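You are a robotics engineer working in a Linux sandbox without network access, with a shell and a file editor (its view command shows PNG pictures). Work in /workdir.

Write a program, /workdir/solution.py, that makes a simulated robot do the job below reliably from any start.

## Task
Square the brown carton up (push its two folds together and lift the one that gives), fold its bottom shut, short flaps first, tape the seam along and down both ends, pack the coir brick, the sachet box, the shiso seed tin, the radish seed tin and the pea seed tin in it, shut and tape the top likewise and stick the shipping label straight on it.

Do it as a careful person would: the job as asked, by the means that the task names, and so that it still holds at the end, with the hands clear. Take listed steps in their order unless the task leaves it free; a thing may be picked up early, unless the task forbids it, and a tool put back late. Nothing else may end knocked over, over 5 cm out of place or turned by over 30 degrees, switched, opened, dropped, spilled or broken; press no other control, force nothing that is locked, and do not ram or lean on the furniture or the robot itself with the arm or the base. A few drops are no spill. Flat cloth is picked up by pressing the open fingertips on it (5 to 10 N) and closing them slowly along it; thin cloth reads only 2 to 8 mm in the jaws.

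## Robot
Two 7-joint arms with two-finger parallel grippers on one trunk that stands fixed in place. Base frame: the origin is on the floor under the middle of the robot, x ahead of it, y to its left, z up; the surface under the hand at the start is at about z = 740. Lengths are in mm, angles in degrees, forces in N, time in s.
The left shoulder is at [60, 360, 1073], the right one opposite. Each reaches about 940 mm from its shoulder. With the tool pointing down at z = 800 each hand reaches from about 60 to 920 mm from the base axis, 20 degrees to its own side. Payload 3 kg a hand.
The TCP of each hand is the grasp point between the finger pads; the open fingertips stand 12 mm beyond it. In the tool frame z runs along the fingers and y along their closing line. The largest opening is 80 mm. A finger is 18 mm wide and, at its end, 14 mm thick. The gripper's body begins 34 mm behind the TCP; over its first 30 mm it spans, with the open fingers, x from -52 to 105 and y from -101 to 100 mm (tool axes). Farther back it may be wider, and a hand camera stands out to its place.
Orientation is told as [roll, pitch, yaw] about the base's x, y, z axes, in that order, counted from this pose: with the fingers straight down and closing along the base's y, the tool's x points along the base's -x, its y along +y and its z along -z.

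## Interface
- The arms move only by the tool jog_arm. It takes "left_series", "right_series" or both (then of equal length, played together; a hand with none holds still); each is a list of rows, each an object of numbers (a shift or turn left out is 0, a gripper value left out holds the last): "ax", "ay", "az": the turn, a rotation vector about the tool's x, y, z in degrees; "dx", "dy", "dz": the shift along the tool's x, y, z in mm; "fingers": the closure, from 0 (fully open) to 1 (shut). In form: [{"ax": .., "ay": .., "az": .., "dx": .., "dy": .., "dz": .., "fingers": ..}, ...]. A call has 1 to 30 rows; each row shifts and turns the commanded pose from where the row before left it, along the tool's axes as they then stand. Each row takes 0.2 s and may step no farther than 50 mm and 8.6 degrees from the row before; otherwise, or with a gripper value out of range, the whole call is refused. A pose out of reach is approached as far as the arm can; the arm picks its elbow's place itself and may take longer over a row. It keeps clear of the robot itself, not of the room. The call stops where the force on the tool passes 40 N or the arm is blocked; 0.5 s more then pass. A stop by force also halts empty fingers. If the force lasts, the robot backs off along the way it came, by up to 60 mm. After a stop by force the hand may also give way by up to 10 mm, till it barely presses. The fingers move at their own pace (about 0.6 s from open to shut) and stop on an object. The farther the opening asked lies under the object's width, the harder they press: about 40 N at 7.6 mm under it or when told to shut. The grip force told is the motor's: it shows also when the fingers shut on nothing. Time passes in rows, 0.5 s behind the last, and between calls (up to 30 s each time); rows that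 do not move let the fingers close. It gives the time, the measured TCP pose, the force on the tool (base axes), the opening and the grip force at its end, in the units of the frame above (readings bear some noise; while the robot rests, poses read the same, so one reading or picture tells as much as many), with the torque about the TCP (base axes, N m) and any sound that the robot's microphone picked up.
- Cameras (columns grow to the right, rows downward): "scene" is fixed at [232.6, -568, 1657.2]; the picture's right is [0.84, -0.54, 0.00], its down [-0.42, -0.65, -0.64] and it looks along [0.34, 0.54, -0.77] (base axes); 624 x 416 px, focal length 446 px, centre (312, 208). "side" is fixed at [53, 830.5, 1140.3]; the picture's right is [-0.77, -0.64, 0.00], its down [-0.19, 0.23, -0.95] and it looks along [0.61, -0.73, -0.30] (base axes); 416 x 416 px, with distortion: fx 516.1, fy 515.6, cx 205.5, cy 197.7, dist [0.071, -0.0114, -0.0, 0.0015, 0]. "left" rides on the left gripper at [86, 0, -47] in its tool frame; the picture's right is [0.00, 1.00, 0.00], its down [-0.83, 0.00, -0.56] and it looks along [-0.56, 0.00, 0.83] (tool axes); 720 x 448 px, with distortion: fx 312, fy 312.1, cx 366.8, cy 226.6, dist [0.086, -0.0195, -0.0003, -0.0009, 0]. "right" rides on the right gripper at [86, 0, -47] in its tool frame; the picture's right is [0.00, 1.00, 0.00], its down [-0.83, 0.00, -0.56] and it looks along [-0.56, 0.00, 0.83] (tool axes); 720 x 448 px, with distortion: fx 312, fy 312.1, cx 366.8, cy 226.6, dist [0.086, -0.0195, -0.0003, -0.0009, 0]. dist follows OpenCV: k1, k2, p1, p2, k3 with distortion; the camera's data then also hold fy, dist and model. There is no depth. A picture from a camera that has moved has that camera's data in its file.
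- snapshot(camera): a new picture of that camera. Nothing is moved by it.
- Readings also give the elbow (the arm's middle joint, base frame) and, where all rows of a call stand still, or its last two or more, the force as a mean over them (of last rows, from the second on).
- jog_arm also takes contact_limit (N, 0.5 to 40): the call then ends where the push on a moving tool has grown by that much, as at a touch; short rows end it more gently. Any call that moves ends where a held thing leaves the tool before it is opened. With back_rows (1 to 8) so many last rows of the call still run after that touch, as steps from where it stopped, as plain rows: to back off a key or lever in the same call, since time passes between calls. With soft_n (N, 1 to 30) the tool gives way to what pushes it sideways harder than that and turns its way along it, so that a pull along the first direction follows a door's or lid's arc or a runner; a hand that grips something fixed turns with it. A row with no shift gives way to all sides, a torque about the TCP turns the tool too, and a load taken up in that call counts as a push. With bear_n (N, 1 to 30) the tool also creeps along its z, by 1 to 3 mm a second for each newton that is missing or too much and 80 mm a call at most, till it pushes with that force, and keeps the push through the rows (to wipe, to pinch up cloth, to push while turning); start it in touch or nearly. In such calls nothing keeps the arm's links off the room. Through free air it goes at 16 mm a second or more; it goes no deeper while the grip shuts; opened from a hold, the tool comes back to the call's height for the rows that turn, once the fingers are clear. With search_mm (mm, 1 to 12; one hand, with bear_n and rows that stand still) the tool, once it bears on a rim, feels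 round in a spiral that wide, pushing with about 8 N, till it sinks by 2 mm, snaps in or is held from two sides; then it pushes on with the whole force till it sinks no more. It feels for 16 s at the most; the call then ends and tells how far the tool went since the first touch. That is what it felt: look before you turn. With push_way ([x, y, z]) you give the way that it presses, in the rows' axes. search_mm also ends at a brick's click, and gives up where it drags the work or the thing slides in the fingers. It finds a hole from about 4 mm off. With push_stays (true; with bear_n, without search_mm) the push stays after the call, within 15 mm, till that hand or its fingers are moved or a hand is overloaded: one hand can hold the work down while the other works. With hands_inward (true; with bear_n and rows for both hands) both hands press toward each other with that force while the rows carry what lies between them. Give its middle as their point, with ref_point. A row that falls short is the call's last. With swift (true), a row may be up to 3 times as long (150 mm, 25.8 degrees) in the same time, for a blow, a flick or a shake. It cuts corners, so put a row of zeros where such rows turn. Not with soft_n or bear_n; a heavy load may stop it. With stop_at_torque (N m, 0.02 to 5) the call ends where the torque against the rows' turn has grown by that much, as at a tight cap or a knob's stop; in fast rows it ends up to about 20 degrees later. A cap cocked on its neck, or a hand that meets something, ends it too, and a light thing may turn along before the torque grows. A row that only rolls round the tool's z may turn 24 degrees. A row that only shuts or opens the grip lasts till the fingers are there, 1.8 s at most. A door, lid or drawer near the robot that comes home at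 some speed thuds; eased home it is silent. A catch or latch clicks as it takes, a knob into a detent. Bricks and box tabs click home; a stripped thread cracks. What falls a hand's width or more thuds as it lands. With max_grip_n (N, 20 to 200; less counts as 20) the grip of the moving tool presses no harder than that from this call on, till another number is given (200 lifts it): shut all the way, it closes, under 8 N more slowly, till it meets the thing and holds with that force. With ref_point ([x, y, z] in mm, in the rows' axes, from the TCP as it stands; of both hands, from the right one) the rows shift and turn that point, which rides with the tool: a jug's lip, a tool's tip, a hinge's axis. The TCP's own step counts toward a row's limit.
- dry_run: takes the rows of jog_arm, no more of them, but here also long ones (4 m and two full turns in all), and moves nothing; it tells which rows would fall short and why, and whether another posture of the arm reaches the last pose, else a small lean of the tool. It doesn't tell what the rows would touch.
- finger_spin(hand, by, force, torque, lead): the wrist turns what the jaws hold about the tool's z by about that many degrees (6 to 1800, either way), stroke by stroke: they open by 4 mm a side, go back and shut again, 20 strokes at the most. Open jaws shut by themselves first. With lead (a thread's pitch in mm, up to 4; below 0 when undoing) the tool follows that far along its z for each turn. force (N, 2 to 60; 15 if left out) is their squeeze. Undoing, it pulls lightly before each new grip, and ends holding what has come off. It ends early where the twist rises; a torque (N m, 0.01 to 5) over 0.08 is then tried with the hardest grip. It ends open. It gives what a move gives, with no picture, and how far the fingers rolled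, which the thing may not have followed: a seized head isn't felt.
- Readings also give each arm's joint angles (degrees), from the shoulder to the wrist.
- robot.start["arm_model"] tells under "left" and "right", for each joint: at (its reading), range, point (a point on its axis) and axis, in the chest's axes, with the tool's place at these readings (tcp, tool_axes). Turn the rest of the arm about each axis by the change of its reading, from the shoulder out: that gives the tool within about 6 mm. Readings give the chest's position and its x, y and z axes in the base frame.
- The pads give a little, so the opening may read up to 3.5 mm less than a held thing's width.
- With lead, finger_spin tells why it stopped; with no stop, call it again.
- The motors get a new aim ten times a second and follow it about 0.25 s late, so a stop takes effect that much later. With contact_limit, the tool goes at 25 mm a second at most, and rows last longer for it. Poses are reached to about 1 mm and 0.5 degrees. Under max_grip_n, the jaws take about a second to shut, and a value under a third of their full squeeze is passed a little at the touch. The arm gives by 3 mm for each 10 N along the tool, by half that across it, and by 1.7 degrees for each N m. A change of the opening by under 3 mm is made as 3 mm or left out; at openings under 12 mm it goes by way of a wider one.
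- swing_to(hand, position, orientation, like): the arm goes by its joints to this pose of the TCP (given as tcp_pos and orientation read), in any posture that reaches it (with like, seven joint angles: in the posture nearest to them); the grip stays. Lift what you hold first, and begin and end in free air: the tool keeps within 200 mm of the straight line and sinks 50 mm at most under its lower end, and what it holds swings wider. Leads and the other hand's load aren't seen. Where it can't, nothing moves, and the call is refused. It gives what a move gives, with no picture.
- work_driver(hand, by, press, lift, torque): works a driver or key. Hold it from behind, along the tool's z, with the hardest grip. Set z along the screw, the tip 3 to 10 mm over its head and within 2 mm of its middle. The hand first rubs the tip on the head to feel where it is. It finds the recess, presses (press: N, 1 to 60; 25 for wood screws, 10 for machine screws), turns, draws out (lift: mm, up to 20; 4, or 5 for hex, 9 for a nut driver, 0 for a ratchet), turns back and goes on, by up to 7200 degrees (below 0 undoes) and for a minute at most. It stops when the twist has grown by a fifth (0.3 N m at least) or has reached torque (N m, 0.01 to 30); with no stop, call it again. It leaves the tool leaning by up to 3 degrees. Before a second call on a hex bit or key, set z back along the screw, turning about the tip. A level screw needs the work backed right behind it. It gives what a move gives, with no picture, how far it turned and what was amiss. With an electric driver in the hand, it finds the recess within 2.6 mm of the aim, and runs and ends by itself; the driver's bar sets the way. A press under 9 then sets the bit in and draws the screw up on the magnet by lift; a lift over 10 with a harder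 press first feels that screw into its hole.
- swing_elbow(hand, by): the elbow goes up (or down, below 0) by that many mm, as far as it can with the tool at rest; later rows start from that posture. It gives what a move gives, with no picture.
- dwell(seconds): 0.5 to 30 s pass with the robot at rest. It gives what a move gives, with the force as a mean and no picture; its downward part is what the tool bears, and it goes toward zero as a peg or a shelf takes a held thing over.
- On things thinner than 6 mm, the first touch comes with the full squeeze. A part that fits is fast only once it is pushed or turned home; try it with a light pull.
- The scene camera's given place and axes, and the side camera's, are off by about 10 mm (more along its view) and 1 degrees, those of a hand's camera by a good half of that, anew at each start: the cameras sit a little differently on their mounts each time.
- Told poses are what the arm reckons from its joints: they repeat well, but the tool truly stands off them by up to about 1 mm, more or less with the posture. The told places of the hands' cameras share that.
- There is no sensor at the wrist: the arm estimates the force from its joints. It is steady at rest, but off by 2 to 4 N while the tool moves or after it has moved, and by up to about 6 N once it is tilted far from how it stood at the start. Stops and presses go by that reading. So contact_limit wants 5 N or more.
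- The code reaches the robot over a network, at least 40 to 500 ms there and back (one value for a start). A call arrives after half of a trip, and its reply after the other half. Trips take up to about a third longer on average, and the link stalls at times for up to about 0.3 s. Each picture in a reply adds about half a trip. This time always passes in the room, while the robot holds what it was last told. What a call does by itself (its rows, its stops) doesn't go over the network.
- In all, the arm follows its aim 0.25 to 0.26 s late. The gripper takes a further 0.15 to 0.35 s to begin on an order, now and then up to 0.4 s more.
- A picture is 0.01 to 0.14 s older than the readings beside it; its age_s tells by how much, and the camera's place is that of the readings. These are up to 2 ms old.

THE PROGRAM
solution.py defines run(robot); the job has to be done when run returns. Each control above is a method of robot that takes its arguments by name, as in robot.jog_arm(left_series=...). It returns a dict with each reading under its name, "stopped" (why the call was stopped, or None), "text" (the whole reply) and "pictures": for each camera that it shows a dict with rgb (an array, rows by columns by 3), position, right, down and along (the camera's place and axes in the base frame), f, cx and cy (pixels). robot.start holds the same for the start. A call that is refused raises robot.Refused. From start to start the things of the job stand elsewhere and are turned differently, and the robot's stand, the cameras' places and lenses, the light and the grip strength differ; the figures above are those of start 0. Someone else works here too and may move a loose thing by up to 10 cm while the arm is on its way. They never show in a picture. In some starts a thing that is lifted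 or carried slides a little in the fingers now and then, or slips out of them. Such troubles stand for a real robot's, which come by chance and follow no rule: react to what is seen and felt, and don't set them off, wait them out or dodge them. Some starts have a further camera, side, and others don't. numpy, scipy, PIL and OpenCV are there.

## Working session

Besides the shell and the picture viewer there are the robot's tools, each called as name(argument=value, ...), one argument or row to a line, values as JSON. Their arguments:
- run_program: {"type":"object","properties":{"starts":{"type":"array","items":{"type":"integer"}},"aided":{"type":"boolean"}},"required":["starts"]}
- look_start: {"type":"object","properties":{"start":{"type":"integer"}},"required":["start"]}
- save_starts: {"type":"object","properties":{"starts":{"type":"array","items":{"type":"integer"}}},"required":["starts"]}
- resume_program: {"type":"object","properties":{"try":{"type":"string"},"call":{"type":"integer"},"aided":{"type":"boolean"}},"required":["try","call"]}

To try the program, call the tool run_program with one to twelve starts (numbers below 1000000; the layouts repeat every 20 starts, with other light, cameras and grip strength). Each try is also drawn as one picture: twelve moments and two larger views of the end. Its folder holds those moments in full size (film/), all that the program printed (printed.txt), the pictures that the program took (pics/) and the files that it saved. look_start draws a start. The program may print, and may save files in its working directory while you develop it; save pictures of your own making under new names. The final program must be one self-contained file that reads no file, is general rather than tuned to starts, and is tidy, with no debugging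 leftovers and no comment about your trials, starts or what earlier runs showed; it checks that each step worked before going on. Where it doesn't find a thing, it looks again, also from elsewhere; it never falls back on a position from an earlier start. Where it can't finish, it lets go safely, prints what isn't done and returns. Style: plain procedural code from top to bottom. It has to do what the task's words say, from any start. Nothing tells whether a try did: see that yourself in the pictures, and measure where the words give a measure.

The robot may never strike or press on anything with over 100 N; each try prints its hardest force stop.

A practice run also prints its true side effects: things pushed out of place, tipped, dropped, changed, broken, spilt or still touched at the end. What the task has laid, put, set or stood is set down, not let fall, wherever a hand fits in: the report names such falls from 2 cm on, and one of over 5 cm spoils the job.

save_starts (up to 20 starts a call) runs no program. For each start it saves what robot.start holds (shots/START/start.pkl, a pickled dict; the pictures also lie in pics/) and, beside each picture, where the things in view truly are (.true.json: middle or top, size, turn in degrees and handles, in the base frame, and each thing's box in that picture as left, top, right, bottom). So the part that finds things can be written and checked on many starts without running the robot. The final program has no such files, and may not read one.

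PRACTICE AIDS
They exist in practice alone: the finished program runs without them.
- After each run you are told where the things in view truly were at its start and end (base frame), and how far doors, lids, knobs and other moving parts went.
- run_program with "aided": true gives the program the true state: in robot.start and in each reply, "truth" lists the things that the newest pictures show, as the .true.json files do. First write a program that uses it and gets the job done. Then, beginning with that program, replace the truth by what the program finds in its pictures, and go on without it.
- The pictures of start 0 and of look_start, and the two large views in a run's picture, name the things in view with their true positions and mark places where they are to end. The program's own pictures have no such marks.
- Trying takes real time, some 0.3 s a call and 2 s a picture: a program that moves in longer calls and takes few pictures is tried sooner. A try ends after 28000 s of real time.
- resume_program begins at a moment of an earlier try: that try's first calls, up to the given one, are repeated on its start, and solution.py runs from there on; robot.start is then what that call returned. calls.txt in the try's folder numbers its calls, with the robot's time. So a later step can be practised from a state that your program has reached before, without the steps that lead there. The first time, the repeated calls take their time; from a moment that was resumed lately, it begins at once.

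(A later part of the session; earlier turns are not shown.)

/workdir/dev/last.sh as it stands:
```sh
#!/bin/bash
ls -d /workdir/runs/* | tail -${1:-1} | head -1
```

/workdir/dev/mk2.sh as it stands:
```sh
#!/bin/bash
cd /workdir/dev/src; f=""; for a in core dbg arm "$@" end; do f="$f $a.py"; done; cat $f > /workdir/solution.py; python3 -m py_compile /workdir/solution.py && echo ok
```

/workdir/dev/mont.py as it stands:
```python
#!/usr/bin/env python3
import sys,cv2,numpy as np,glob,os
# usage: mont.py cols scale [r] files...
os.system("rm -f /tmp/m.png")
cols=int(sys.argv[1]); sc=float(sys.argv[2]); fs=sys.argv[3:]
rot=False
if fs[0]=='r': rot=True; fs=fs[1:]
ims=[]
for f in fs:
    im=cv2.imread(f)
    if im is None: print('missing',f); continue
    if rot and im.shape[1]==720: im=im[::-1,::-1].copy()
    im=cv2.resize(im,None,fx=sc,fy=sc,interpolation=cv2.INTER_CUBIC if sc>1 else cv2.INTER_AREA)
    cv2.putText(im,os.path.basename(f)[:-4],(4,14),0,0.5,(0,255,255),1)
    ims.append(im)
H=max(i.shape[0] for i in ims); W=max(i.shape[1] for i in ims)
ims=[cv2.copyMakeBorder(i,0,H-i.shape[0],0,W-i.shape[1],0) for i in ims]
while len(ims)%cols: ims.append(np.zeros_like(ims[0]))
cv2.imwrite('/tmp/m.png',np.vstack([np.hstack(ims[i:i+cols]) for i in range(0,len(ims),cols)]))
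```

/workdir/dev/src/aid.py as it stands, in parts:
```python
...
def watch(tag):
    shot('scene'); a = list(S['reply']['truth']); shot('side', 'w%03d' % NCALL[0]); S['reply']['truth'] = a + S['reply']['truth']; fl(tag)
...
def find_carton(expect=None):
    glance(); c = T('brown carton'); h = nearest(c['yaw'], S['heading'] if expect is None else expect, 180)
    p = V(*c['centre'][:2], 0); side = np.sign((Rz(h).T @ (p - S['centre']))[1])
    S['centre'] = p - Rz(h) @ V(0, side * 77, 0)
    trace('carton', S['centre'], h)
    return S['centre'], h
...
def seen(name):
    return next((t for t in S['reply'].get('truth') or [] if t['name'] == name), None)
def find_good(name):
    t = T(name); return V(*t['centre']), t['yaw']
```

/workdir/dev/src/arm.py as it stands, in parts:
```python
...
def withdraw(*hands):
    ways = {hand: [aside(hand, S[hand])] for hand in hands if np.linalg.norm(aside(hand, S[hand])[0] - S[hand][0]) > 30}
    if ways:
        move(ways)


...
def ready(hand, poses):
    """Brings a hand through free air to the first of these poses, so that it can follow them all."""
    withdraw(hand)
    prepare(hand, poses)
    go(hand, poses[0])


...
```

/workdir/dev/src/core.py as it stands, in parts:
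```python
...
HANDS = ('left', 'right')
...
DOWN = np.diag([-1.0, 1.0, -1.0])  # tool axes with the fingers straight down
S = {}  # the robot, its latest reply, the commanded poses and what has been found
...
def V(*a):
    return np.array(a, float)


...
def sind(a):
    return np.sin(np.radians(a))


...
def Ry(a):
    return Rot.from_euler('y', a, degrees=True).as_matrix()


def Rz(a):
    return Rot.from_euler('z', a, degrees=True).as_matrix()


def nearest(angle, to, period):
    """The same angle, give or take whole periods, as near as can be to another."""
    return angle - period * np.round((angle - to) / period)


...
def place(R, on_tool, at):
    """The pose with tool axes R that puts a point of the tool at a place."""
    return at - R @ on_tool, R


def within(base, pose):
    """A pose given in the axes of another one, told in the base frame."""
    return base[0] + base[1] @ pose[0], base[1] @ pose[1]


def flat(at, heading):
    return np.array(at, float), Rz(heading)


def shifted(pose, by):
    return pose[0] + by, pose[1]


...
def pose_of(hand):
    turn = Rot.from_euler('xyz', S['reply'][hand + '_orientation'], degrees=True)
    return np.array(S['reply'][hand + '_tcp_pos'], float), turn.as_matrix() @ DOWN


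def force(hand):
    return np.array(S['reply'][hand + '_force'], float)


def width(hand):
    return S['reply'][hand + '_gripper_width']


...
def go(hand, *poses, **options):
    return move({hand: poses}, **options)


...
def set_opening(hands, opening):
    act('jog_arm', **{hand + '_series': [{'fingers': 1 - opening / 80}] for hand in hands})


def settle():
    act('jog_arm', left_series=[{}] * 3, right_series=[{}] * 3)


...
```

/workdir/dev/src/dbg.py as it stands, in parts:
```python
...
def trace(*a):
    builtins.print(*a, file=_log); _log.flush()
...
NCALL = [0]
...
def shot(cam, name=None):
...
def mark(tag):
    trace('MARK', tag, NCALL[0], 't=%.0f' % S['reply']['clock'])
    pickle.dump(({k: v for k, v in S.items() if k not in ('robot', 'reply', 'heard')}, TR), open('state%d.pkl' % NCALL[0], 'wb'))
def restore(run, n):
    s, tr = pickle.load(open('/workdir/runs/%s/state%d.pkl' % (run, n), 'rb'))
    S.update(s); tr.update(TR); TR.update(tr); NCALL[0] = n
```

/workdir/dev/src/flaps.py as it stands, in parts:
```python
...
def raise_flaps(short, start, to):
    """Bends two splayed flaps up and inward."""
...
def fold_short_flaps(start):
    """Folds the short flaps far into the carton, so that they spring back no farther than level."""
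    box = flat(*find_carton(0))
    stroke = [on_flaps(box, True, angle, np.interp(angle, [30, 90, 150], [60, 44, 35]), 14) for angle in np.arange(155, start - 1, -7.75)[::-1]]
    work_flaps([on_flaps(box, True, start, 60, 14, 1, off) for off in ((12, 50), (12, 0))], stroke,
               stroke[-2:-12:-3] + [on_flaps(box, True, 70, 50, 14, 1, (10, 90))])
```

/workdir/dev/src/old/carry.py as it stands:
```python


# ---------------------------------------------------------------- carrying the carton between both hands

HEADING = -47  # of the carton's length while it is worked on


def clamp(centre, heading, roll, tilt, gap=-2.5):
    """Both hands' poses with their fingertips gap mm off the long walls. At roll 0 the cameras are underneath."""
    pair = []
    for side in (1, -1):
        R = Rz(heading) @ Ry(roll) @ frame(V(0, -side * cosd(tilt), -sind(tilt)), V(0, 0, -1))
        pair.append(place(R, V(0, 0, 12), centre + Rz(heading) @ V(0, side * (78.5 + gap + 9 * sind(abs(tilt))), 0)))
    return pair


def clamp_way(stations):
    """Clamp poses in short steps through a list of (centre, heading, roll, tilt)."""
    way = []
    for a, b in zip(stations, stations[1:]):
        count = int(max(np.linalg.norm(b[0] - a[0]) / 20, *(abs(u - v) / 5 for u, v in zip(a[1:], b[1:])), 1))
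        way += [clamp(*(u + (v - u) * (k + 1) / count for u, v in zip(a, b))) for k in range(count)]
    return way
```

```bash
cd /workdir/dev/src; cat > pack.py <<'E'


# ---------------------------------------------------------------- packing

# Each good's width, length and height, its middle's place in the carton, and how far it leans as it is set down.
# They keep out of the way of the short flaps. The first three lean so that the gripper passes over the end wall.
GOODS = {
    'coir brick': (V(52, 100, 34), V(32, 21, 775), 19),
    'sachet box': (V(48, 85, 30), V(-41, 28, 775), 19),
    'shiso seed tin': (V(54, 54, 40), V(-26, -45, 778), 14),
    'radish seed tin': (V(54, 54, 40), V(0, 45, 800), 0),
    'pea seed tin': (V(54, 54, 40), V(0, -13, 803), 0),
}


def pack(name):
    size, slot, lean = GOODS[name]
    withdraw(*HANDS)
    box = flat(*find_carton(0))
    at, heading = find_good(name)
    facing = -90 if slot[1] > 0 or not lean else 90
    grip = place(Ry(19 if lean else 10) @ DOWN, V(0, 0, 12), V(0, 0, size[2] / 2 - (12 if lean else 17)))
    drop = within(box, within((slot, Ry(-np.sign(slot[0]) * lean) @ Rz(facing)), grip))
    pick = within(flat(V(*at[:2], 746 + size[2] / 2), facing if 'tin' in name else nearest(heading + 90, facing, 180)), grip)
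    way = [shifted(pick, V(0, 0, 150)), shifted(drop, V(0, 0, 150))]
    ready('left', [shifted(pick, V(0, 0, 170)), pick] + way + [drop])
    go('left', shifted(pick, V(0, 0, 110)), opening=size[0] + 18); shot('left', 'good%03d' % NCALL[0])
    go('left', shifted(pick, V(0, 0, 25))); go('left', pick, mm=8)
    set_opening(['left'], 0); settle(); trace(name, 'width', width('left'), S['reply']['left_grasp_force'])
    go('left', *way, mm=25); shot('left', 'held%03d' % NCALL[0]); trace(seen(name), force('left'))
    go('left', shifted(drop, V(0, 0, 40)), mm=20)
    touched = go('left', drop, mm=4, contact_limit=7); a = pose_of('left')[0]; settle()
    trace('touch', touched, a, pose_of('left')[0], drop[0]); watch('lowered')
    set_opening(['left'], size[0] + 6); settle()
    go('left', shifted(drop, V(0, 0, 30) + box[1] @ V(-np.sign(slot[0]) * 30 * sind(lean), 0, 0)), mm=8)
    go('left', way[1]); shot('left', 'in%03d' % NCALL[0]); t = seen(name)
    trace('packed', t and (box[1].T @ (V(*t['centre']) - box[0]), t['tilt'])); watch('out')
E
cat > t9.py <<'E'
def trial():
    restore('076_start16', 436)
    for name in GOODS: pack(name)
    mark('packed')
    raise_flaps(True, -73, 50)
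    fold_short_flaps(20); mark('short')
    raise_flaps(False, -77, 88); mark('long')
E
../mk2.sh square carry flaps tape pack aid t9
```

```text
ok
```

resume_program(
  try="076_start16",
  call=436,
  aided=true,
)

```text
start 16: the program ran to its end; ended at 966 s after 159 calls; force stops 0; side effects: kit carton left top is still touched; kit carton right top is still touched; picture: runs/077_start16/film.png
truly, at the start (base frame, mm): brown carton middle [560.0, 105.0, 742.0], turned -90.0 degrees; coir brick middle [514.0, 429.0, 763.0], turned 44.0 degrees; brown carton inside top [515.0, 105.0, 818.0], turned -90.0 degrees; sachet box middle [606.0, 323.0, 761.0], turned 37.0 degrees; shiso seed tin middle [691.0, 368.0, 766.0], turned 33.0 degrees; radish seed tin middle [631.0, 438.0, 766.0], turned 43.0 degrees; pea seed tin middle [571.0, 507.0, 766.0], turned 53.0 degrees; shipping label middle [622.0, -400.0, 815.0], turned -90.0 degrees; brown carton back bottom flap middle [471.0, -45.0, 751.0], turned to 0.0 degrees (shut 90.0, open 0.0); brown carton right bottom flap middle [475.0, -80.0, 744.0], turned to -0.0 degrees (shut 90.0, open 0.0); brown carton back wall middle [560.0, -45.0, 751.0], turned to 178.0 degrees (shut 90.0, open 0.0); brown carton right wall middle [560.0, -80.0, 744.0], turned to 2.0 degrees (shut 90.0, open 0.0); picking board middle [595.0, 406.0, 743.0], turned 41.0 degrees; brown carton back top flap middle [649.0, -45.0, 751.0], turned to 0.0 degrees (shut 90.0, open 0.0); brown carton right top flap middle [645.0, -80.0, 744.0], turned to -0.0 degrees (shut 90.0, open 0.0); brown carton front bottom flap middle [471.0, 105.0, 742.0], turned to 0.0 degrees (shut 90.0, open 0.0)
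truly, at the end (base frame, mm): brown carton middle [553.0, 90.0, 792.0], turned -1.0 degrees; coir brick middle [588.0, 32.0, 764.0], turned -1.0 degrees; sachet box middle [501.0, 38.0, 762.0], turned 2.0 degrees; radish seed tin middle [546.0, 58.0, 792.0], turned 51.0 degrees; pea seed tin middle [555.0, 1.0, 803.0], turned 53.0 degrees; shipping label middle [622.0, -400.0, 815.0], turned -90.0 degrees; brown carton right top flap middle [653.0, 12.0, 875.0], turned to 18.3 degrees (shut 90.0, open 0.0); brown carton left top flap middle [453.0, 14.0, 875.0], turned to 18.7 degrees (shut 90.0, open 0.0); brown carton right wall middle [665.0, 12.0, 792.0], turned to 89.0 degrees (shut 90.0, open 0.0); brown carton left wall middle [441.0, 14.0, 792.0], turned to 89.0 degrees (shut 90.0, open 0.0); brown carton front top flap middle [553.0, 126.0, 854.0], turned to -74.1 degrees (shut 90.0, open 0.0); brown carton back top flap middle [553.0, -102.0, 850.0], turned to -79.3 degrees (shut 90.0, open 0.0); brown carton right bottom flap middle [627.0, 11.0, 745.0], turned to 89.7 degrees (shut 90.0, open 0.0); brown carton back wall middle [553.0, -64.0, 792.0], turned to 91.0 degrees (shut 90.0, open 0.0); brown carton front bottom flap middle [552.0, 51.0, 742.0], turned to 90.0 degrees (shut 90.0, open 0.0); brown carton back bottom flap middle [554.0, -26.0, 742.0], turned to 90.0 degrees (shut 90.0, open 0.0)
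truly, parts that move: brown carton back bottom flap turns from 90 (shut) to 0 (open) degrees: 0 at the start, 0 to 90 on the way, 90 at the end; brown carton right bottom flap turns from 90 (shut) to 0 (open) degrees: -0 at the start, -0 to 89.8 on the way, 89.7 at the end; brown carton back wall turns from 90 (shut) to 0 (open) degrees: 178 at the start, 91 to 178 on the way, 91 at the end; brown carton right wall turns from 90 (shut) to 0 (open) degrees: 2 at the start, 2 to 89 on the way, 89 at the end; brown carton back top flap turns from 90 (shut) to 0 (open) degrees: 0 at the start, -135.5 to 0.2 on the way, -79.3 at the end; brown carton right top flap turns from 90 (shut) to 0 (open) degrees: -0 at the start, -124.3 to 18.3 on the way, 18.3 at the end; brown carton front bottom flap turns from 90 (shut) to 0 (open) degrees: 0 at the start, 0 to 90.1 on the way, 90 at the end; brown carton front top flap turns from 90 (shut) to 0 (open) degrees: 0.6 at the start, -126.8 to 0.6 on the way, -74.1 at the end
```

```bash
cd /workdir; d=$(dev/last.sh); echo $d; grep -v "swung\|^carton\|^out\|^{" $d/log.txt | cut -c1-200; python3 dev/mont.py 3 0.55 $d/in*.png
```

```text
/workdir/runs/077_start16
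ready left direct 23/sh
coir brick width 51.6 20.0
touch False [578.8  27.7 791.8] [579.   27.9 792.1] [580.7  29.1 790.5]
lowered #456 t=759 c=[554.0, 89.0, 792.0] yaw 0.0 tilt 90 [89.0] baB=90 frB=90 frT=-74 leB=90 riB=90 | FL[1.  0.6 2.5] FR[ 0.  -0.1  0.1]
packed (array([ 38.,  20., 764.]), 0)
ready left direct 30/sh
sachet box width 47.0 19.5
touch False [515.4  35.3 790.6] [515.4  35.3 790.7] [517.7  36.1 788.6]
lowered #483 t=797 c=[554.0, 89.0, 792.0] yaw 0.0 tilt 90 [89.0] baB=90 frB=90 frT=-74 leB=90 leT=-73 riB=90 | FL[-0.9 -0.2  1.6] FR[0.7 1.2 0.3]
packed (array([-48.,  26., 762.]), 0)
ready left direct 2/q7
   best 30/sh
   plan 14 1 30
shiso seed tin width 52.4 20.4
touch False [531.6 -29.6 797.7] [531.6 -29.5 797.9] [532.7 -29.1 796.8]
lowered #513 t=842 c=[554.0, 89.0, 792.0] yaw 0.0 tilt 90 [89.0] baB=90 baT=-79 frB=90 leB=90 riB=90 | FL[ 0.4 -0.1  1. ] FR[ 0.8 -0.2 -0.5]
packed (array([-28., -45., 766.]), 7)
ready left direct -184/q7
   best 28/sh
   plan 16 1 28
radish seed tin width 52.4 19.7
touch False [556.3  54.5 814.5] [556.1  54.3 814.4] [554.   54.9 814.8]
lowered #545 t=890 c=[554.0, 89.0, 792.0] yaw 0.0 tilt 90 [89.0] baB=90 frB=90 frT=-74 leB=90 riB=90 | FL[0.3 1.  4.5] FR[0.5 0.3 0.6]
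packed (array([ -6.,  45., 792.]), 36)
ready left direct 39/q4
pea seed tin width 52.7 19.9
   #569 t=927 ["stopped in row 10 (left hand): the force on the tool changed by as much as was asked; the commanded pose now lies on the row's line, as far along as the tool got"]
touch True [557.   -3.4 819.3] [556.9  -3.3 819.3] [554.   -3.1 817.8]
lowered #572 t=929 c=[554.0, 89.0, 792.0] yaw 0.0 tilt 90 [89.0] baB=90 baT=-79 frB=90 leB=90 riB=90 | FL[0.6 0.  1.4] FR[ 0.2 -0.2 -0.1]
packed (array([  3., -12., 803.]), 7)
MARK packed 579 t=936
ready left direct 23/sh
ready right direct 11/ms
   best 15/q4
   plan 12 1 36
   #591 t=963 ['stops so far: 1', 'stopped in row 11 (left hand): the arm was blocked (hand on something outside); the commanded pose is now the measured one']
               ^^^^^^^^^^^^^^^^^^^^^^^^^^^^^^^^^^^^^^^^^^^^^^^^^^^^^^^^^^^^^^^^^^^^^^^^^^^^^^^
  File "solution.py", line 563, in work_flaps
    both(stroke, mm=8); watch('pushed')
    ~~~~^^^^^^^^^^^^^^
  File "solution.py", line 162, in both
    return move(dict(zip(HANDS, zip(*pairs))), **options)
  File "solution.py", line 150, in move
    raise Trouble(reply['stopped'] or 'a hand fell short of its aim')
<run_path>.Trouble: stopped in row 11 (left hand): the arm was blocked (hand on something outside); the commanded pose is now the measured one

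TROUBLE stopped in row 11 (left hand): the arm was blocked (hand on something outside); the commanded pose is now the measured one
 qL [-19.  63.  70.  89. -61.  73.  61.] qR [-62. -52.  99. 124.  60.  63.   4.]
 #591 t=963 c=[553.0, 90.0, 792.0] yaw -1.0 tilt 90 [89.0] baT=-79 frT=-74 leB=90 leT=19 riB=90 riT=18 | FL[ 2.1 -0.8 -0.7] FR[-0.2  0.7  1.7]
left [655.7  12.4 914. ] [-0.1, 0.1, 0.2]
right [451.4  12.3 913.7] [0.0, 0.1, 0.2]
```

View /tmp/m.png

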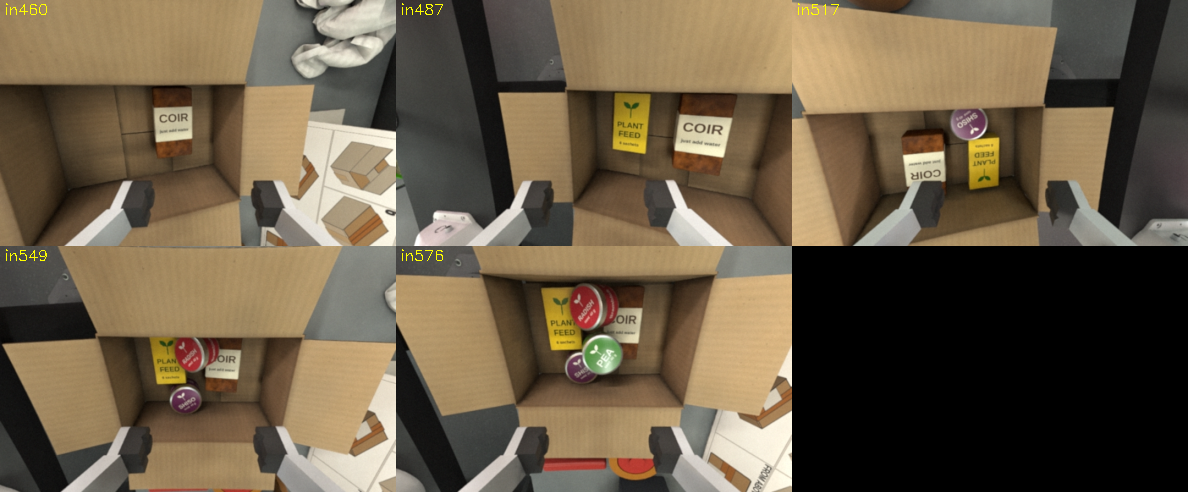

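```bash
cd /workdir/dev/src; wc -l *.py; cat core.py arm.py
```

```text
   36 aid.py
  173 arm.py
   83 carry.py
  180 core.py
   62 dbg.py
   11 end.py
   55 flaps.py
   37 pack.py
   38 square.py
   18 t10.py
    7 t9.py
  112 tape.py
  812 total
"""Makes up a flat carton, tapes its bottom, packs five goods in it, tapes its top and labels it."""
import cv2
import numpy as np
from scipy.optimize import least_squares
from scipy.spatial.transform import Rotation as Rot

TABLE = 740.0
SHELF_HEIGHT = 1378.0  # of the lamp under the shelf that overhangs the back of the table
HANDS = ('left', 'right')
SIDE = {'left': 1, 'right': -1}
DOWN = np.diag([-1.0, 1.0, -1.0])  # tool axes with the fingers straight down

S = {}  # the robot, its latest reply, the commanded poses and what has been found


class Trouble(Exception):
    """A step did not work out."""


# ---------------------------------------------------------------- geometry

def V(*a):
    return np.array(a, float)


def unit(v):
    return np.array(v, float) / np.linalg.norm(v)


def sind(a):
    return np.sin(np.radians(a))


def cosd(a):
    return np.cos(np.radians(a))


def Rx(a):
    return Rot.from_euler('x', a, degrees=True).as_matrix()


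def Ry(a):
    return Rot.from_euler('y', a, degrees=True).as_matrix()


def Rz(a):
    return Rot.from_euler('z', a, degrees=True).as_matrix()


def nearest(angle, to, period):
    """The same angle, give or take whole periods, as near as can be to another."""
    return angle - period * np.round((angle - to) / period)


def frame(z, x):
    """Axes with this z and with their x as near as can be to that one."""
    z = unit(z)
    x = unit(x - z * np.dot(x, z))
    return np.column_stack([x, np.cross(z, x), z])


def place(R, on_tool, at):
    """The pose with tool axes R that puts a point of the tool at a place."""
    return at - R @ on_tool, R


def within(base, pose):
    """A pose given in the axes of another one, told in the base frame."""
    return base[0] + base[1] @ pose[0], base[1] @ pose[1]


def flat(at, heading):
    return np.array(at, float), Rz(heading)


def shifted(pose, by):
    return pose[0] + by, pose[1]


def turn_between(a, b):
    return Rot.from_matrix(a[1].T @ b[1]).as_rotvec()


def between(a, b, t):
    return a[0] + (b[0] - a[0]) * t, a[1] @ Rot.from_rotvec(turn_between(a, b) * t).as_matrix()


def fractions(a, b, mm, deg):
    """Even steps from pose a to pose b, none longer than mm or deg."""
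    n = max(np.linalg.norm(b[0] - a[0]) / mm, np.degrees(np.linalg.norm(turn_between(a, b))) / deg, 1)
    return np.arange(1, np.ceil(n) + 1) / np.ceil(n)


# ---------------------------------------------------------------- moving

def act(control, **arguments):
    S['reply'] = getattr(S['robot'], control)(**arguments)
    S['heard'] += S['reply']['text'] + '\n'
    return S['reply']


def pose_of(hand):
    turn = Rot.from_euler('xyz', S['reply'][hand + '_orientation'], degrees=True)
    return np.array(S['reply'][hand + '_tcp_pos'], float), turn.as_matrix() @ DOWN


def force(hand):
    return np.array(S['reply'][hand + '_force'], float)


def width(hand):
    return S['reply'][hand + '_gripper_width']


def joints(hand):
    return np.array(S['reply'][hand + '_joint angles'], float)


def take_poses_as_read():
    for hand in HANDS:
        S[hand] = pose_of(hand)


def row(a, b):
    shift, turn = a[1].T @ (b[0] - a[0]), np.degrees(turn_between(a, b))
    return dict(zip(('dx', 'dy', 'dz', 'ax', 'ay', 'az'), map(float, [*shift, *turn])))


def move(ways, mm=40, deg=8, opening=None, **options):
    """Takes each hand in ways through its list of poses, all in step. Tells whether a touch ended the move."""
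    poses = {hand: [S[hand]] for hand in ways}
    for aims in zip(*ways.values()):
        legs = {hand: (poses[hand][-1], aim) for hand, aim in zip(ways, aims)}
        steps = max((fractions(*leg, mm, deg) for leg in legs.values()), key=len)
        for hand, leg in legs.items():
            poses[hand] += [between(*leg, t) for t in steps]
    rows = {hand: [row(a, b) for a, b in zip(way, way[1:])] for hand, way in poses.items()}
    if opening is not None:
        for hand in rows:
            rows[hand][0]['fingers'] = 1 - opening / 80
    count = min(map(len, rows.values()))
    batch = int(np.ceil(count / np.ceil(count / 30)))
    for i in range(0, count, batch):
        reply = act('jog_arm', **{hand + '_series': rows[hand][i:i + batch] for hand in rows}, **options)
        if reply['stopped'] or 'out of reach' in reply['text']:
            for hand in ways:
                S[hand] = pose_of(hand)
            if reply['stopped'] and 'contact_limit' in options:
                return True
            raise Trouble(reply['stopped'] or 'a hand fell short of its aim')
    for hand, way in poses.items():
        S[hand] = way[-1]
    return False


def go(hand, *poses, **options):
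    return move({hand: poses}, **options)


def both(pairs, **options):
    """Takes the two hands through a list of (left, right) poses."""
    return move(dict(zip(HANDS, zip(*pairs))), **options)


def nudge(hand, by, **options):
    return go(hand, shifted(S[hand], by), **options)


def set_opening(hands, opening):
    act('jog_arm', **{hand + '_series': [{'fingers': 1 - opening / 80}] for hand in hands})


def settle():
    act('jog_arm', left_series=[{}] * 3, right_series=[{}] * 3)


def begin(robot):
    S.update(robot=robot, reply=robot.start, heard='', model=ARM_MODEL(robot), chest=V(*robot.start['chest position']),
             load={hand: [] for hand in HANDS})
    take_poses_as_read()


# ---------------------------------------------------------------- postures

def chain(hand, q):
    """TCP places, tool axes, joint points and joint axes of an arm, for many sets of joint angles at once."""
    model, chest = S['model'][hand], S['chest']
    turn, offset = np.tile(np.eye(3), (len(q), 1, 1)), np.zeros((len(q), 3))
    points, axes = [], []
    for i in range(7):
        point, axis = model['point'][i] + chest, unit(model['axis'][i])
        points.append(turn @ point + offset)
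        axes.append(turn @ axis)
        turn = turn @ Rot.from_rotvec(np.radians(q[:, i:i + 1] - model['at'][i]) * axis).as_matrix()
        offset = points[-1] - turn @ point
    return turn @ (model['tcp'] + chest) + offset, turn @ np.transpose(model['tool_axes']), np.stack(points, 1), np.stack(axes, 1)


def solve(hand, pose, q, rounds, bounded=False):
    """Moves the joint angles to a pose by least steps, as the arm does. Gives them and what each set misses by."""
    low, high = np.transpose(S['model'][hand]['range'])
    for _ in range(rounds):
        p, R, points, axes = chain(hand, q)
        miss = np.hstack([(pose[0] - p) / 300, Rot.from_matrix(pose[1] @ R.transpose(0, 2, 1)).as_rotvec()])
        J = np.concatenate([np.cross(axes, (p[:, None] - points) / 300), axes], 2)
        step = J @ np.linalg.solve(J.transpose(0, 2, 1) @ J + 1e-3 * np.eye(6), miss[..., None])
        q = q + np.degrees(np.clip(step[..., 0], -0.4, 0.4))
        if bounded:
            q = np.clip(q, low, high)
    return q, np.linalg.norm(miss, axis=1) * 300


def limbs(hand, q):
    """Centres of balls, about 60 mm in radius, that cover the arm (eight), the gripper and what it holds."""
    p, R, points, _ = chain(hand, q)
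    shoulder, elbow, wrist = points[:, 1], points[:, 3], points[:, 4]
    upper = [shoulder + (elbow - shoulder) * t for t in (0.5, 1)]
    fore = [elbow + (wrist - elbow) * t for t in (0.25, 0.5, 0.75, 1)]
    gripper = [V(0, 0, -240), V(0, 0, -150), V(0, 55, -70), V(0, -55, -70), V(60, 0, -65), V(0, 0, -35)]
    tool = [p + R @ at for at in gripper + S['load'][hand]]
    return np.stack(upper + fore + tool, 1)


def leeway(hand, q):
    """Degrees to each joint's limit, then half the mm to the mast, the other arm's column, the table and the shelf."""
    low, high = np.transpose(S['model'][hand]['range'])
    x, y, z = limbs(hand, q).transpose(2, 0, 1)
    mast = np.hypot(x + 150, y) - 110
    column = np.sqrt((x - 60) ** 2 + (y + SIDE[hand] * 360) ** 2 + np.maximum(z - 1100, 0) ** 2) - 170
    table = np.minimum(z[:, :6].min(1) - 110, z[:, 6:8].min(1) - 85) - TABLE
    shelf = np.hypot(np.maximum(S['shelf'] - x, 0), np.maximum(SHELF_HEIGHT - z, 0)) - 62
    return np.column_stack([np.minimum(q - low, high - q), np.column_stack([mast.min(1), column.min(1), table, shelf.min(1)]) / 2])


def postures(hand, poses, q=None):
    """Follows a list of poses from many postures. Gives the joint angles along the way and each posture's least leeway."""
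    if q is None:
        low, high = np.transpose(S['model'][hand]['range'])
        q = low + (high - low) * np.random.default_rng(0).uniform(0.1, 0.9, (200, 7))
        q, _ = solve(hand, poses[0], q, 30, bounded=True)
    way, least = [], np.full((len(q), 12), 999.0)
    for pose in [poses[0]] + [between(a, b, t) for a, b in zip(poses, poses[1:]) for t in fractions(a, b, 50, 10)]:
        before = q
        q, miss = solve(hand, pose, q, 4)
        way.append(q)
        least = np.minimum(least, np.column_stack([leeway(hand, q), np.where(miss < 3, 60 - abs(q - before).max(1), -99)]))
    return np.stack(way, 1), least


def room(hand, q):
    """Half the mm that each posture keeps from the carton, the leaflet, the low things and the other arm."""
    other = HANDS[hand == 'left']
    balls = limbs(hand, q)
    x, y, z = balls.transpose(2, 0, 1)
    carton = np.hypot(np.maximum(np.hypot(x - S['centre'][0], y - S['centre'][1]) - 140, 0), np.maximum(z - 995, 0))
    leaflet = np.hypot(np.maximum(S['shelf'] + 150 - x, 0), np.maximum(z - 1005, 0))
    apart = np.linalg.norm(balls[:, :, None] - limbs(other, joints(other)[None])[0], axis=3).min((1, 2))
    return np.minimum.reduce([carton.min(1) - 50, leaflet.min(1) - 50, z.min(1) - 880, apart - 130]) / 2


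def swing_leeway(hand, start, ends):
    """The least leeway on the way by the joints between one posture and each of many."""
    stages = [start + (ends - start) * t for t in np.linspace(0, 1, 17)[1:-1]]
    return np.min([np.minimum(room(hand, q), leeway(hand, q)[:, 7:].min(1)) for q in stages], 0)


def swing(hand, q):
    """Takes an arm to a posture along the straight way of its joints, in short swings. Tells whether it got there."""
    start = joints(hand)
    count = int(np.ceil(abs(q - start).max() / 45))
    for step in np.linspace(start, q, count + 1)[1:]:
        p, R = (part[0] for part in chain(hand, step[None])[:2])
        turn = Rot.from_matrix(R @ DOWN).as_euler('xyz', degrees=True)
        try:
            stopped = act('swing_to', hand=hand, position=p.tolist(), orientation=turn.tolist(), like=step.tolist())['stopped']
        except S['robot'].Refused as e:
            trace('   refused', step.round(), p.round(), str(e)[:100])
            continue
        trace('   swung', step.round(), '->', joints(hand).round(), p.round())
        S[hand] = pose_of(hand)
        if stopped:
            raise Trouble(stopped)
        if abs(joints(hand) - step).max() > 60:
            break
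    return abs(joints(hand) - q).max() < 25


def swings_to(hand, q, seed):
    """The postures to pass on the way to posture q, in one swing or two, and the least leeway on that way."""
    now = joints(hand)
    single = swing_leeway(hand, now, q[None])[0]
    if single > 12 and not seed:
        return [q], single
    low, high = np.transpose(S['model'][hand]['range'])
    detours = np.random.default_rng(seed).normal(0, 22, (400, 7))
    halts = np.clip((now + q) / 2 + detours, low + 15, high - 15)
    least = np.minimum(swing_leeway(hand, now, halts), swing_leeway(hand, q, halts))
    best = np.argmax(np.minimum(least, 15) - 0.05 * np.linalg.norm(detours, axis=1))
    return ([halts[best], q], least[best]) if seed or least[best] > single + 3 else ([q], single)


def aside(hand, pose):
    """The same pose, high up and on the hand's own side of the carton, where it may turn freely."""
    x, y, z = pose[0]
    return V(x, S['centre'][1] + SIDE[hand] * max(SIDE[hand] * (y - S['centre'][1]), 250), max(z, 1030)), pose[1]


def withdraw(*hands):
    ways = {hand: [aside(hand, S[hand])] for hand in hands if np.linalg.norm(aside(hand, S[hand])[0] - S[hand][0]) > 30}
    if ways:
        move(ways)


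def prepare(hand, poses):
    """Brings a hand to the side of the first of these poses, in a posture from which it can follow them all."""
    poses = [aside(hand, poses[0])] + poses + [aside(hand, poses[-1])]
    for attempt in range(4):
        now = joints(hand)
        direct = postures(hand, [S[hand]] + poses, now[None])[1]
        trace('ready', hand, 'direct %.0f/%s' % (direct.min(), LIMITS[direct.argmin()]))
        direct = direct.min()
        if direct > 12:
            break
        way, least = postures(hand, poses)
        trace('   best %.0f/%s' % (least.min(1).max(), LIMITS[least[least.min(1).argmax()].argmin()]))
        first, along = way[:, 0], least.min(1)
        merit = np.minimum(along, 20) - 0.012 * abs(first - now).sum(1)
        plans = []
        for i in np.argsort(-merit):
            if along[i] > direct + 2 and len(plans) < 5 and all(abs(first[i] - plan[1][-1]).max() > 25 for plan in plans):
                halts, free = swings_to(hand, first[i], attempt)
                plans.append((min(merit[i], free + 5) - len(halts), halts, free))
        if not plans:
            break
        merit, halts, free = max(plans, key=lambda plan: plan[0])
        trace('   plan', round(merit), len(halts), round(free))
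        if free > -10 and all(swing(hand, q) for q in halts):
            break
    go(hand, poses[0])


def ready(hand, poses):
    """Brings a hand through free air to the first of these poses, so that it can follow them all."""
    withdraw(hand)
    prepare(hand, poses)
    go(hand, poses[0])


def ready_both(pairs):
    withdraw(*HANDS)
    for hand, poses in zip(HANDS, zip(*pairs)):
        prepare(hand, list(poses))
    both(pairs[:1])
```

```bash
cd /workdir/dev/src; cat square.py carry.py flaps.py
```

```text
# ---------------------------------------------------------------- squaring the carton

def on_folds(sheet, long_slope, short_slope, hinge_y, hinge_z, squeeze):
    """Both hands' poses with a finger's side on each fold, the two lower walls sloping up from the crease between them."""
    angle = long_slope + short_slope
    gap = 3 * sind(angle / 2) - 1 - squeeze
    overlap = np.interp(angle, [45, 90], [7, 16])
    left = V(0, hinge_y + 220 * cosd(long_slope) + gap, hinge_z + 220 * sind(long_slope))
    right = V(0, hinge_y - 150 * cosd(short_slope) - gap, hinge_z + 150 * sind(short_slope))
    leans = min(np.interp(angle, [20, 70], [0, 12]), 41 - short_slope), max(-3, long_slope - 41)
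    return [within(sheet, place(Rx(lean) @ Rz(-90 * side) @ DOWN, V(-9, 0, 12 - overlap), fold))
            for lean, side, fold in zip(leans, (1, -1), (left, right))]


def opened_by(sheet, angle):
    long_slope = np.interp(angle, [2, 12, 25, 45, 135], [2, 11, 20, 30, 85])
    return on_folds(sheet, long_slope, angle - long_slope, np.interp(angle, [20, 60], [-110, 15]), np.interp(angle, [12, 25], [8, 16]),
                    np.interp(angle, [6, 12, 20, 30, 45], [11, 7, 4, 3, 2]))


def square_up():
    """Pushes the two folds together, lifts them and opens the carton past square, so that it stays a tube."""
    sheet = find_sheet()
    opening = [opened_by(sheet, angle) for angle in [3, 4.5, 6, 8, 10, 12, 14.5, 17, 20, 23, 26] + list(range(30, 131, 5))]
    easing = [(opening[-1][0], on_folds(sheet, 82, 48 - 40 * t, 15, 16 - 5 * t, 2)[1]) for t in np.linspace(0, 1, 9)[1:]]
    ready_both([on_folds(sheet, 0.5, 0.5, -110, 200, -8), on_folds(sheet, 0.5, 0.5, -110, 8, -8)] + opening[::5] + easing[::4])
    both([on_folds(sheet, 0.5, 0.5, -110, 60, -8)], opening=48)
    both([on_folds(sheet, 0.5, 0.5, -110, 8, -8)], mm=15)
    both([on_folds(sheet, 0.5, 0.5, -110, 8, 11)], mm=3); fl('pushed')
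    both(opening, mm=8); watch('opened')
    act('dwell', seconds=3)
    both(easing, mm=8); watch('eased')
    aside = sheet[1] @ V(0, 1, 0)
    both([(shifted(S['left'], 45 * aside), shifted(S['right'], -25 * aside))], mm=5); watch('let go')
    both([(shifted(S['left'], 60 * aside + V(0, 0, 60)), shifted(S['right'], -100 * aside + V(0, 0, 230)))]); watch('free')
    S['centre'] = within(sheet, flat(V(0, -40, -TABLE), 0))[0]


# ---------------------------------------------------------------- moving the carton between both hands

HALF_LENGTH, HALF_WIDTH = 113.75, 78.5  # outside
BOTTOM_UP, UPRIGHT = 918.75, 847.0  # the height of the face that is on top


def clamp(centre, heading, roll, tilt, half):
    """Both hands' poses with their fingertips half mm to either side of a place. At roll 0 the cameras are underneath."""
    pair = []
    for side in (1, -1):
        R = Rz(heading) @ Ry(roll) @ frame(V(0, -side * cosd(tilt), -sind(tilt)), V(0, 0, -1))
        pair.append(place(R, V(0, 0, 12), centre + Rz(heading) @ V(0, side * (half + 9 * abs(sind(tilt))), 0)))
    return pair


def clamp_way(stations, tilt, half):
    """Clamp poses in short steps through a list of (centre, heading, roll)."""
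    way = []
    for a, b in zip(stations, stations[1:]):
        count = int(max(np.linalg.norm(b[0] - a[0]) / 20, abs(b[1] - a[1]) / 5, abs(b[2] - a[2]) / 5, 1))
        way += [clamp(*(u + (v - u) * (k + 1) / count for u, v in zip(a, b)), tilt, half) for k in range(count)]
    return way


def carry(stations, tilt=0):
    """Takes the carton between the fingertips of both hands and carries it through a list of (grip centre, heading, roll)."""
    first, last = stations[0], stations[-1]
    half = HALF_WIDTH - 2.5
    way = clamp_way(stations, tilt, half)
    before = [clamp(first[0] + V(0, 0, 120), *first[1:], tilt, half + 90), clamp(*first, tilt, half + 30)]
    after = [clamp(*last, tilt, half + 20), clamp(last[0] + V(0, 0, 70), *last[1:], tilt, half + 40), clamp(V(*last[0][:2], 1000), *last[1:], tilt, half + 90)]
    ready_both(before + way[::3] + after)
    both(before[1:], opening=64)
    both([clamp(*first, tilt, half)], mm=4)
    settle(); watch('clamped')
    both(way[:-1], mm=20, deg=5); watch('carried')
    both(way[-1:], mm=3); watch('down')
    both(after[:1], mm=5); watch('open')
    both(after[1:])


def stand_bottom_up():
    """Tips the tube, whose bottom faces the robot, on to its top flaps at the work spot."""
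    centre, heading = find_tube()
    grip, end = V(*centre[:2], 900), S['spot'] + V(46.5, 0, 0)
    carry([(grip, heading, 90), (grip + V(0, 0, 60), heading, 90), (end + V(-15, 0, 955), 0, 135),
           (end + V(0, 0, 900), 0, 180), (end + V(0, 0, 875), 0, 180), (end + V(0, 0, 865), 0, 180)])
    S['centre'], S['heading'], S['top'] = S['spot'], 0, BOTTOM_UP


def turn_over():
    """Turns the carton from its top flaps on to an end, and from there on to its taped bottom."""
    centre, heading = find_carton()
    heading = nearest(heading, 0, 180)
    grip, spot = centre + Rz(heading) @ V(-46, 0, 892), S['spot']
    carry([(grip, heading, 0), (grip + V(0, 0, 70), heading, 10), (spot + V(-15, 0, 980), 0, 45), (spot + V(10, 0, 945), 0, 80),
           (spot + V(15, 0, 912), 0, 90), (spot + V(15, 0, 900), 0, 90)]); mark('on end')
    carry([(spot + V(-46, 0, 900), 0, 90), (spot + V(-40, 0, 935), 0, 100), (spot + V(0, 5, 935), 0, 135), (spot + V(35, 15, 880), 0, 165),
           (spot + V(46, 15, 850), 0, 176), (spot + V(46, 15, 837), 0, 180), (spot + V(46, 15, 825), 0, 180)], -12)
    S['centre'], S['heading'], S['top'] = spot + V(0, 15, 0), 0, UPRIGHT


def swivel(by):
    """Slides the carton round between the sides of both hands' fingers, by its long walls or by its ends."""
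    centre, heading = find_carton()
    facing = nearest(heading, -by / 2, 90)
    half = HALF_WIDTH if abs(nearest(facing - heading, 0, 180)) < 45 else HALF_LENGTH
    height = V(0, 0, S['top'] - 28)
    first, last = (centre + height, facing, 0), (S['spot'] + height, facing + by + nearest(S['heading'] - heading, 0, 180), 0)
    way = clamp_way([first, last], 78, half)
    before = [clamp(first[0] + V(0, 0, 110), *first[1:], 70, half + 40), clamp(*first, 78, half + 15)]
    after = [clamp(*last, 78, half + 15), clamp(last[0] + V(0, 0, 110), *last[1:], 70, half + 40)]
    ready_both(before + way[::3] + after)
    both(before[1:], opening=80, mm=20)
    both([clamp(*first, 78, half)], mm=4); watch('caged')
    both(way, mm=15, deg=5); watch('turned')
    both([clamp(*last, 78, half - 2.5)], mm=2)
    settle(); watch('squeezed')
    both(after[:1], mm=5); watch('open')
    both(after[1:])
    S['centre'], S['heading'] = S['spot'], S['heading'] + by


# ---------------------------------------------------------------- flaps

def on_flaps(box, short, angle, reach, lean, face=1, off=(0, 0), alike=False):
    """Both hands' poses with a fingertip on each long or short flap, reach mm from its hinge, or off that outward and upward.

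    The angle is 0 for a flap that stands straight up and 90 for a shut one. The fingers are on the flaps' outer faces, or
    with face -1 on their inner ones. The hands lean outward. Their cameras face outward too, or alike: both toward the robot."""
    pair, up = [], V(0, 0, 1)
    for side in (1, -1):
        out = side * (V(1, 0, 0) if short else V(0, 1, 0))
        hinge = (112 * out + (S['top'] - 5.75) * up if short else 77 * out + (S['top'] - 1.75) * up) + off[0] * out + off[1] * up
        R = frame(-out * sind(lean) - up * cosd(lean), out)
        along, normal = up * cosd(angle) - out * sind(angle), face * (out * cosd(angle) + up * sind(angle))
        if face == 1 and angle < -lean:
            at, R = place(R, V(-10.75, 0, reach - 63), hinge + 75 * along)
        else:
            at, R = place(R, V(0, 0, 12), hinge + reach * along + (1.75 + 9 * abs(R[:, 0] @ normal)) * normal)
        pair.append(within(box, (at, R @ Rz(180) if alike and side == 1 else R)))
    return pair


def work_flaps(before, stroke, after):
    ready_both(before + stroke[::3] + after)
    both(before[1:], opening=0, mm=15)
    both(stroke, mm=8); watch('pushed')
    act('dwell', seconds=3)
    both(after, mm=15); watch('left')


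def splay_flaps(short, to):
    """Bends two flaps outward from inside. They spring back by two fifths of the way."""
    box = flat(*find_carton(0))
    work_flaps([on_flaps(box, short, 0, reach, 12, -1, (-8, 0), short) for reach in (105, 60)],
               [on_flaps(box, short, angle, 60, np.interp(angle, [-40, 0], [0, 12]), -1, (0, 0), short) for angle in np.arange(0, to - 1, -7.5)],
               [on_flaps(box, short, to * share, 60, 0, -1, (0, 0), short) for share in (0.85, 0.7, 0.5)] + [on_flaps(box, short, -60, 60, 0, -1, (10, 80), short)])


def raise_flaps(short, start, to):
    """Bends two splayed flaps up and inward."""
    box = flat(*find_carton(0))
    stroke = [on_flaps(box, short, angle, np.interp(angle, [-75, -30, 30, 90], [50, 60, 60, 42]), np.interp(angle, [-50, 60], [0, 0 if short else 30]), 1, (0, 0), short)
              for angle in np.arange(to, start, -7.5)[::-1]]
    work_flaps([on_flaps(box, short, start, 50, 0, 1, off, short) for off in ((20, 120), (14, 0))], stroke,
               [on_flaps(box, short, to * share, 55, 0 if short else 25, 1, (0, 0), short) for share in (0.75, 0.4)]
               + [on_flaps(box, short, to * 0.3, 60, 0 if short else 20, 1, (25, 90), short)])


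def fold_short_flaps(start):
    """Folds the short flaps far into the carton, so that they spring back no farther than level."""
    box = flat(*find_carton(0))
    stroke = [on_flaps(box, True, angle, np.interp(angle, [30, 90, 150], [60, 44, 35]), 14) for angle in np.arange(155, start - 1, -7.75)[::-1]]
    work_flaps([on_flaps(box, True, start, 60, 14, 1, off) for off in ((12, 50), (12, 0))], stroke,
               stroke[-2:-12:-3] + [on_flaps(box, True, 70, 50, 14, 1, (10, 90))])
```

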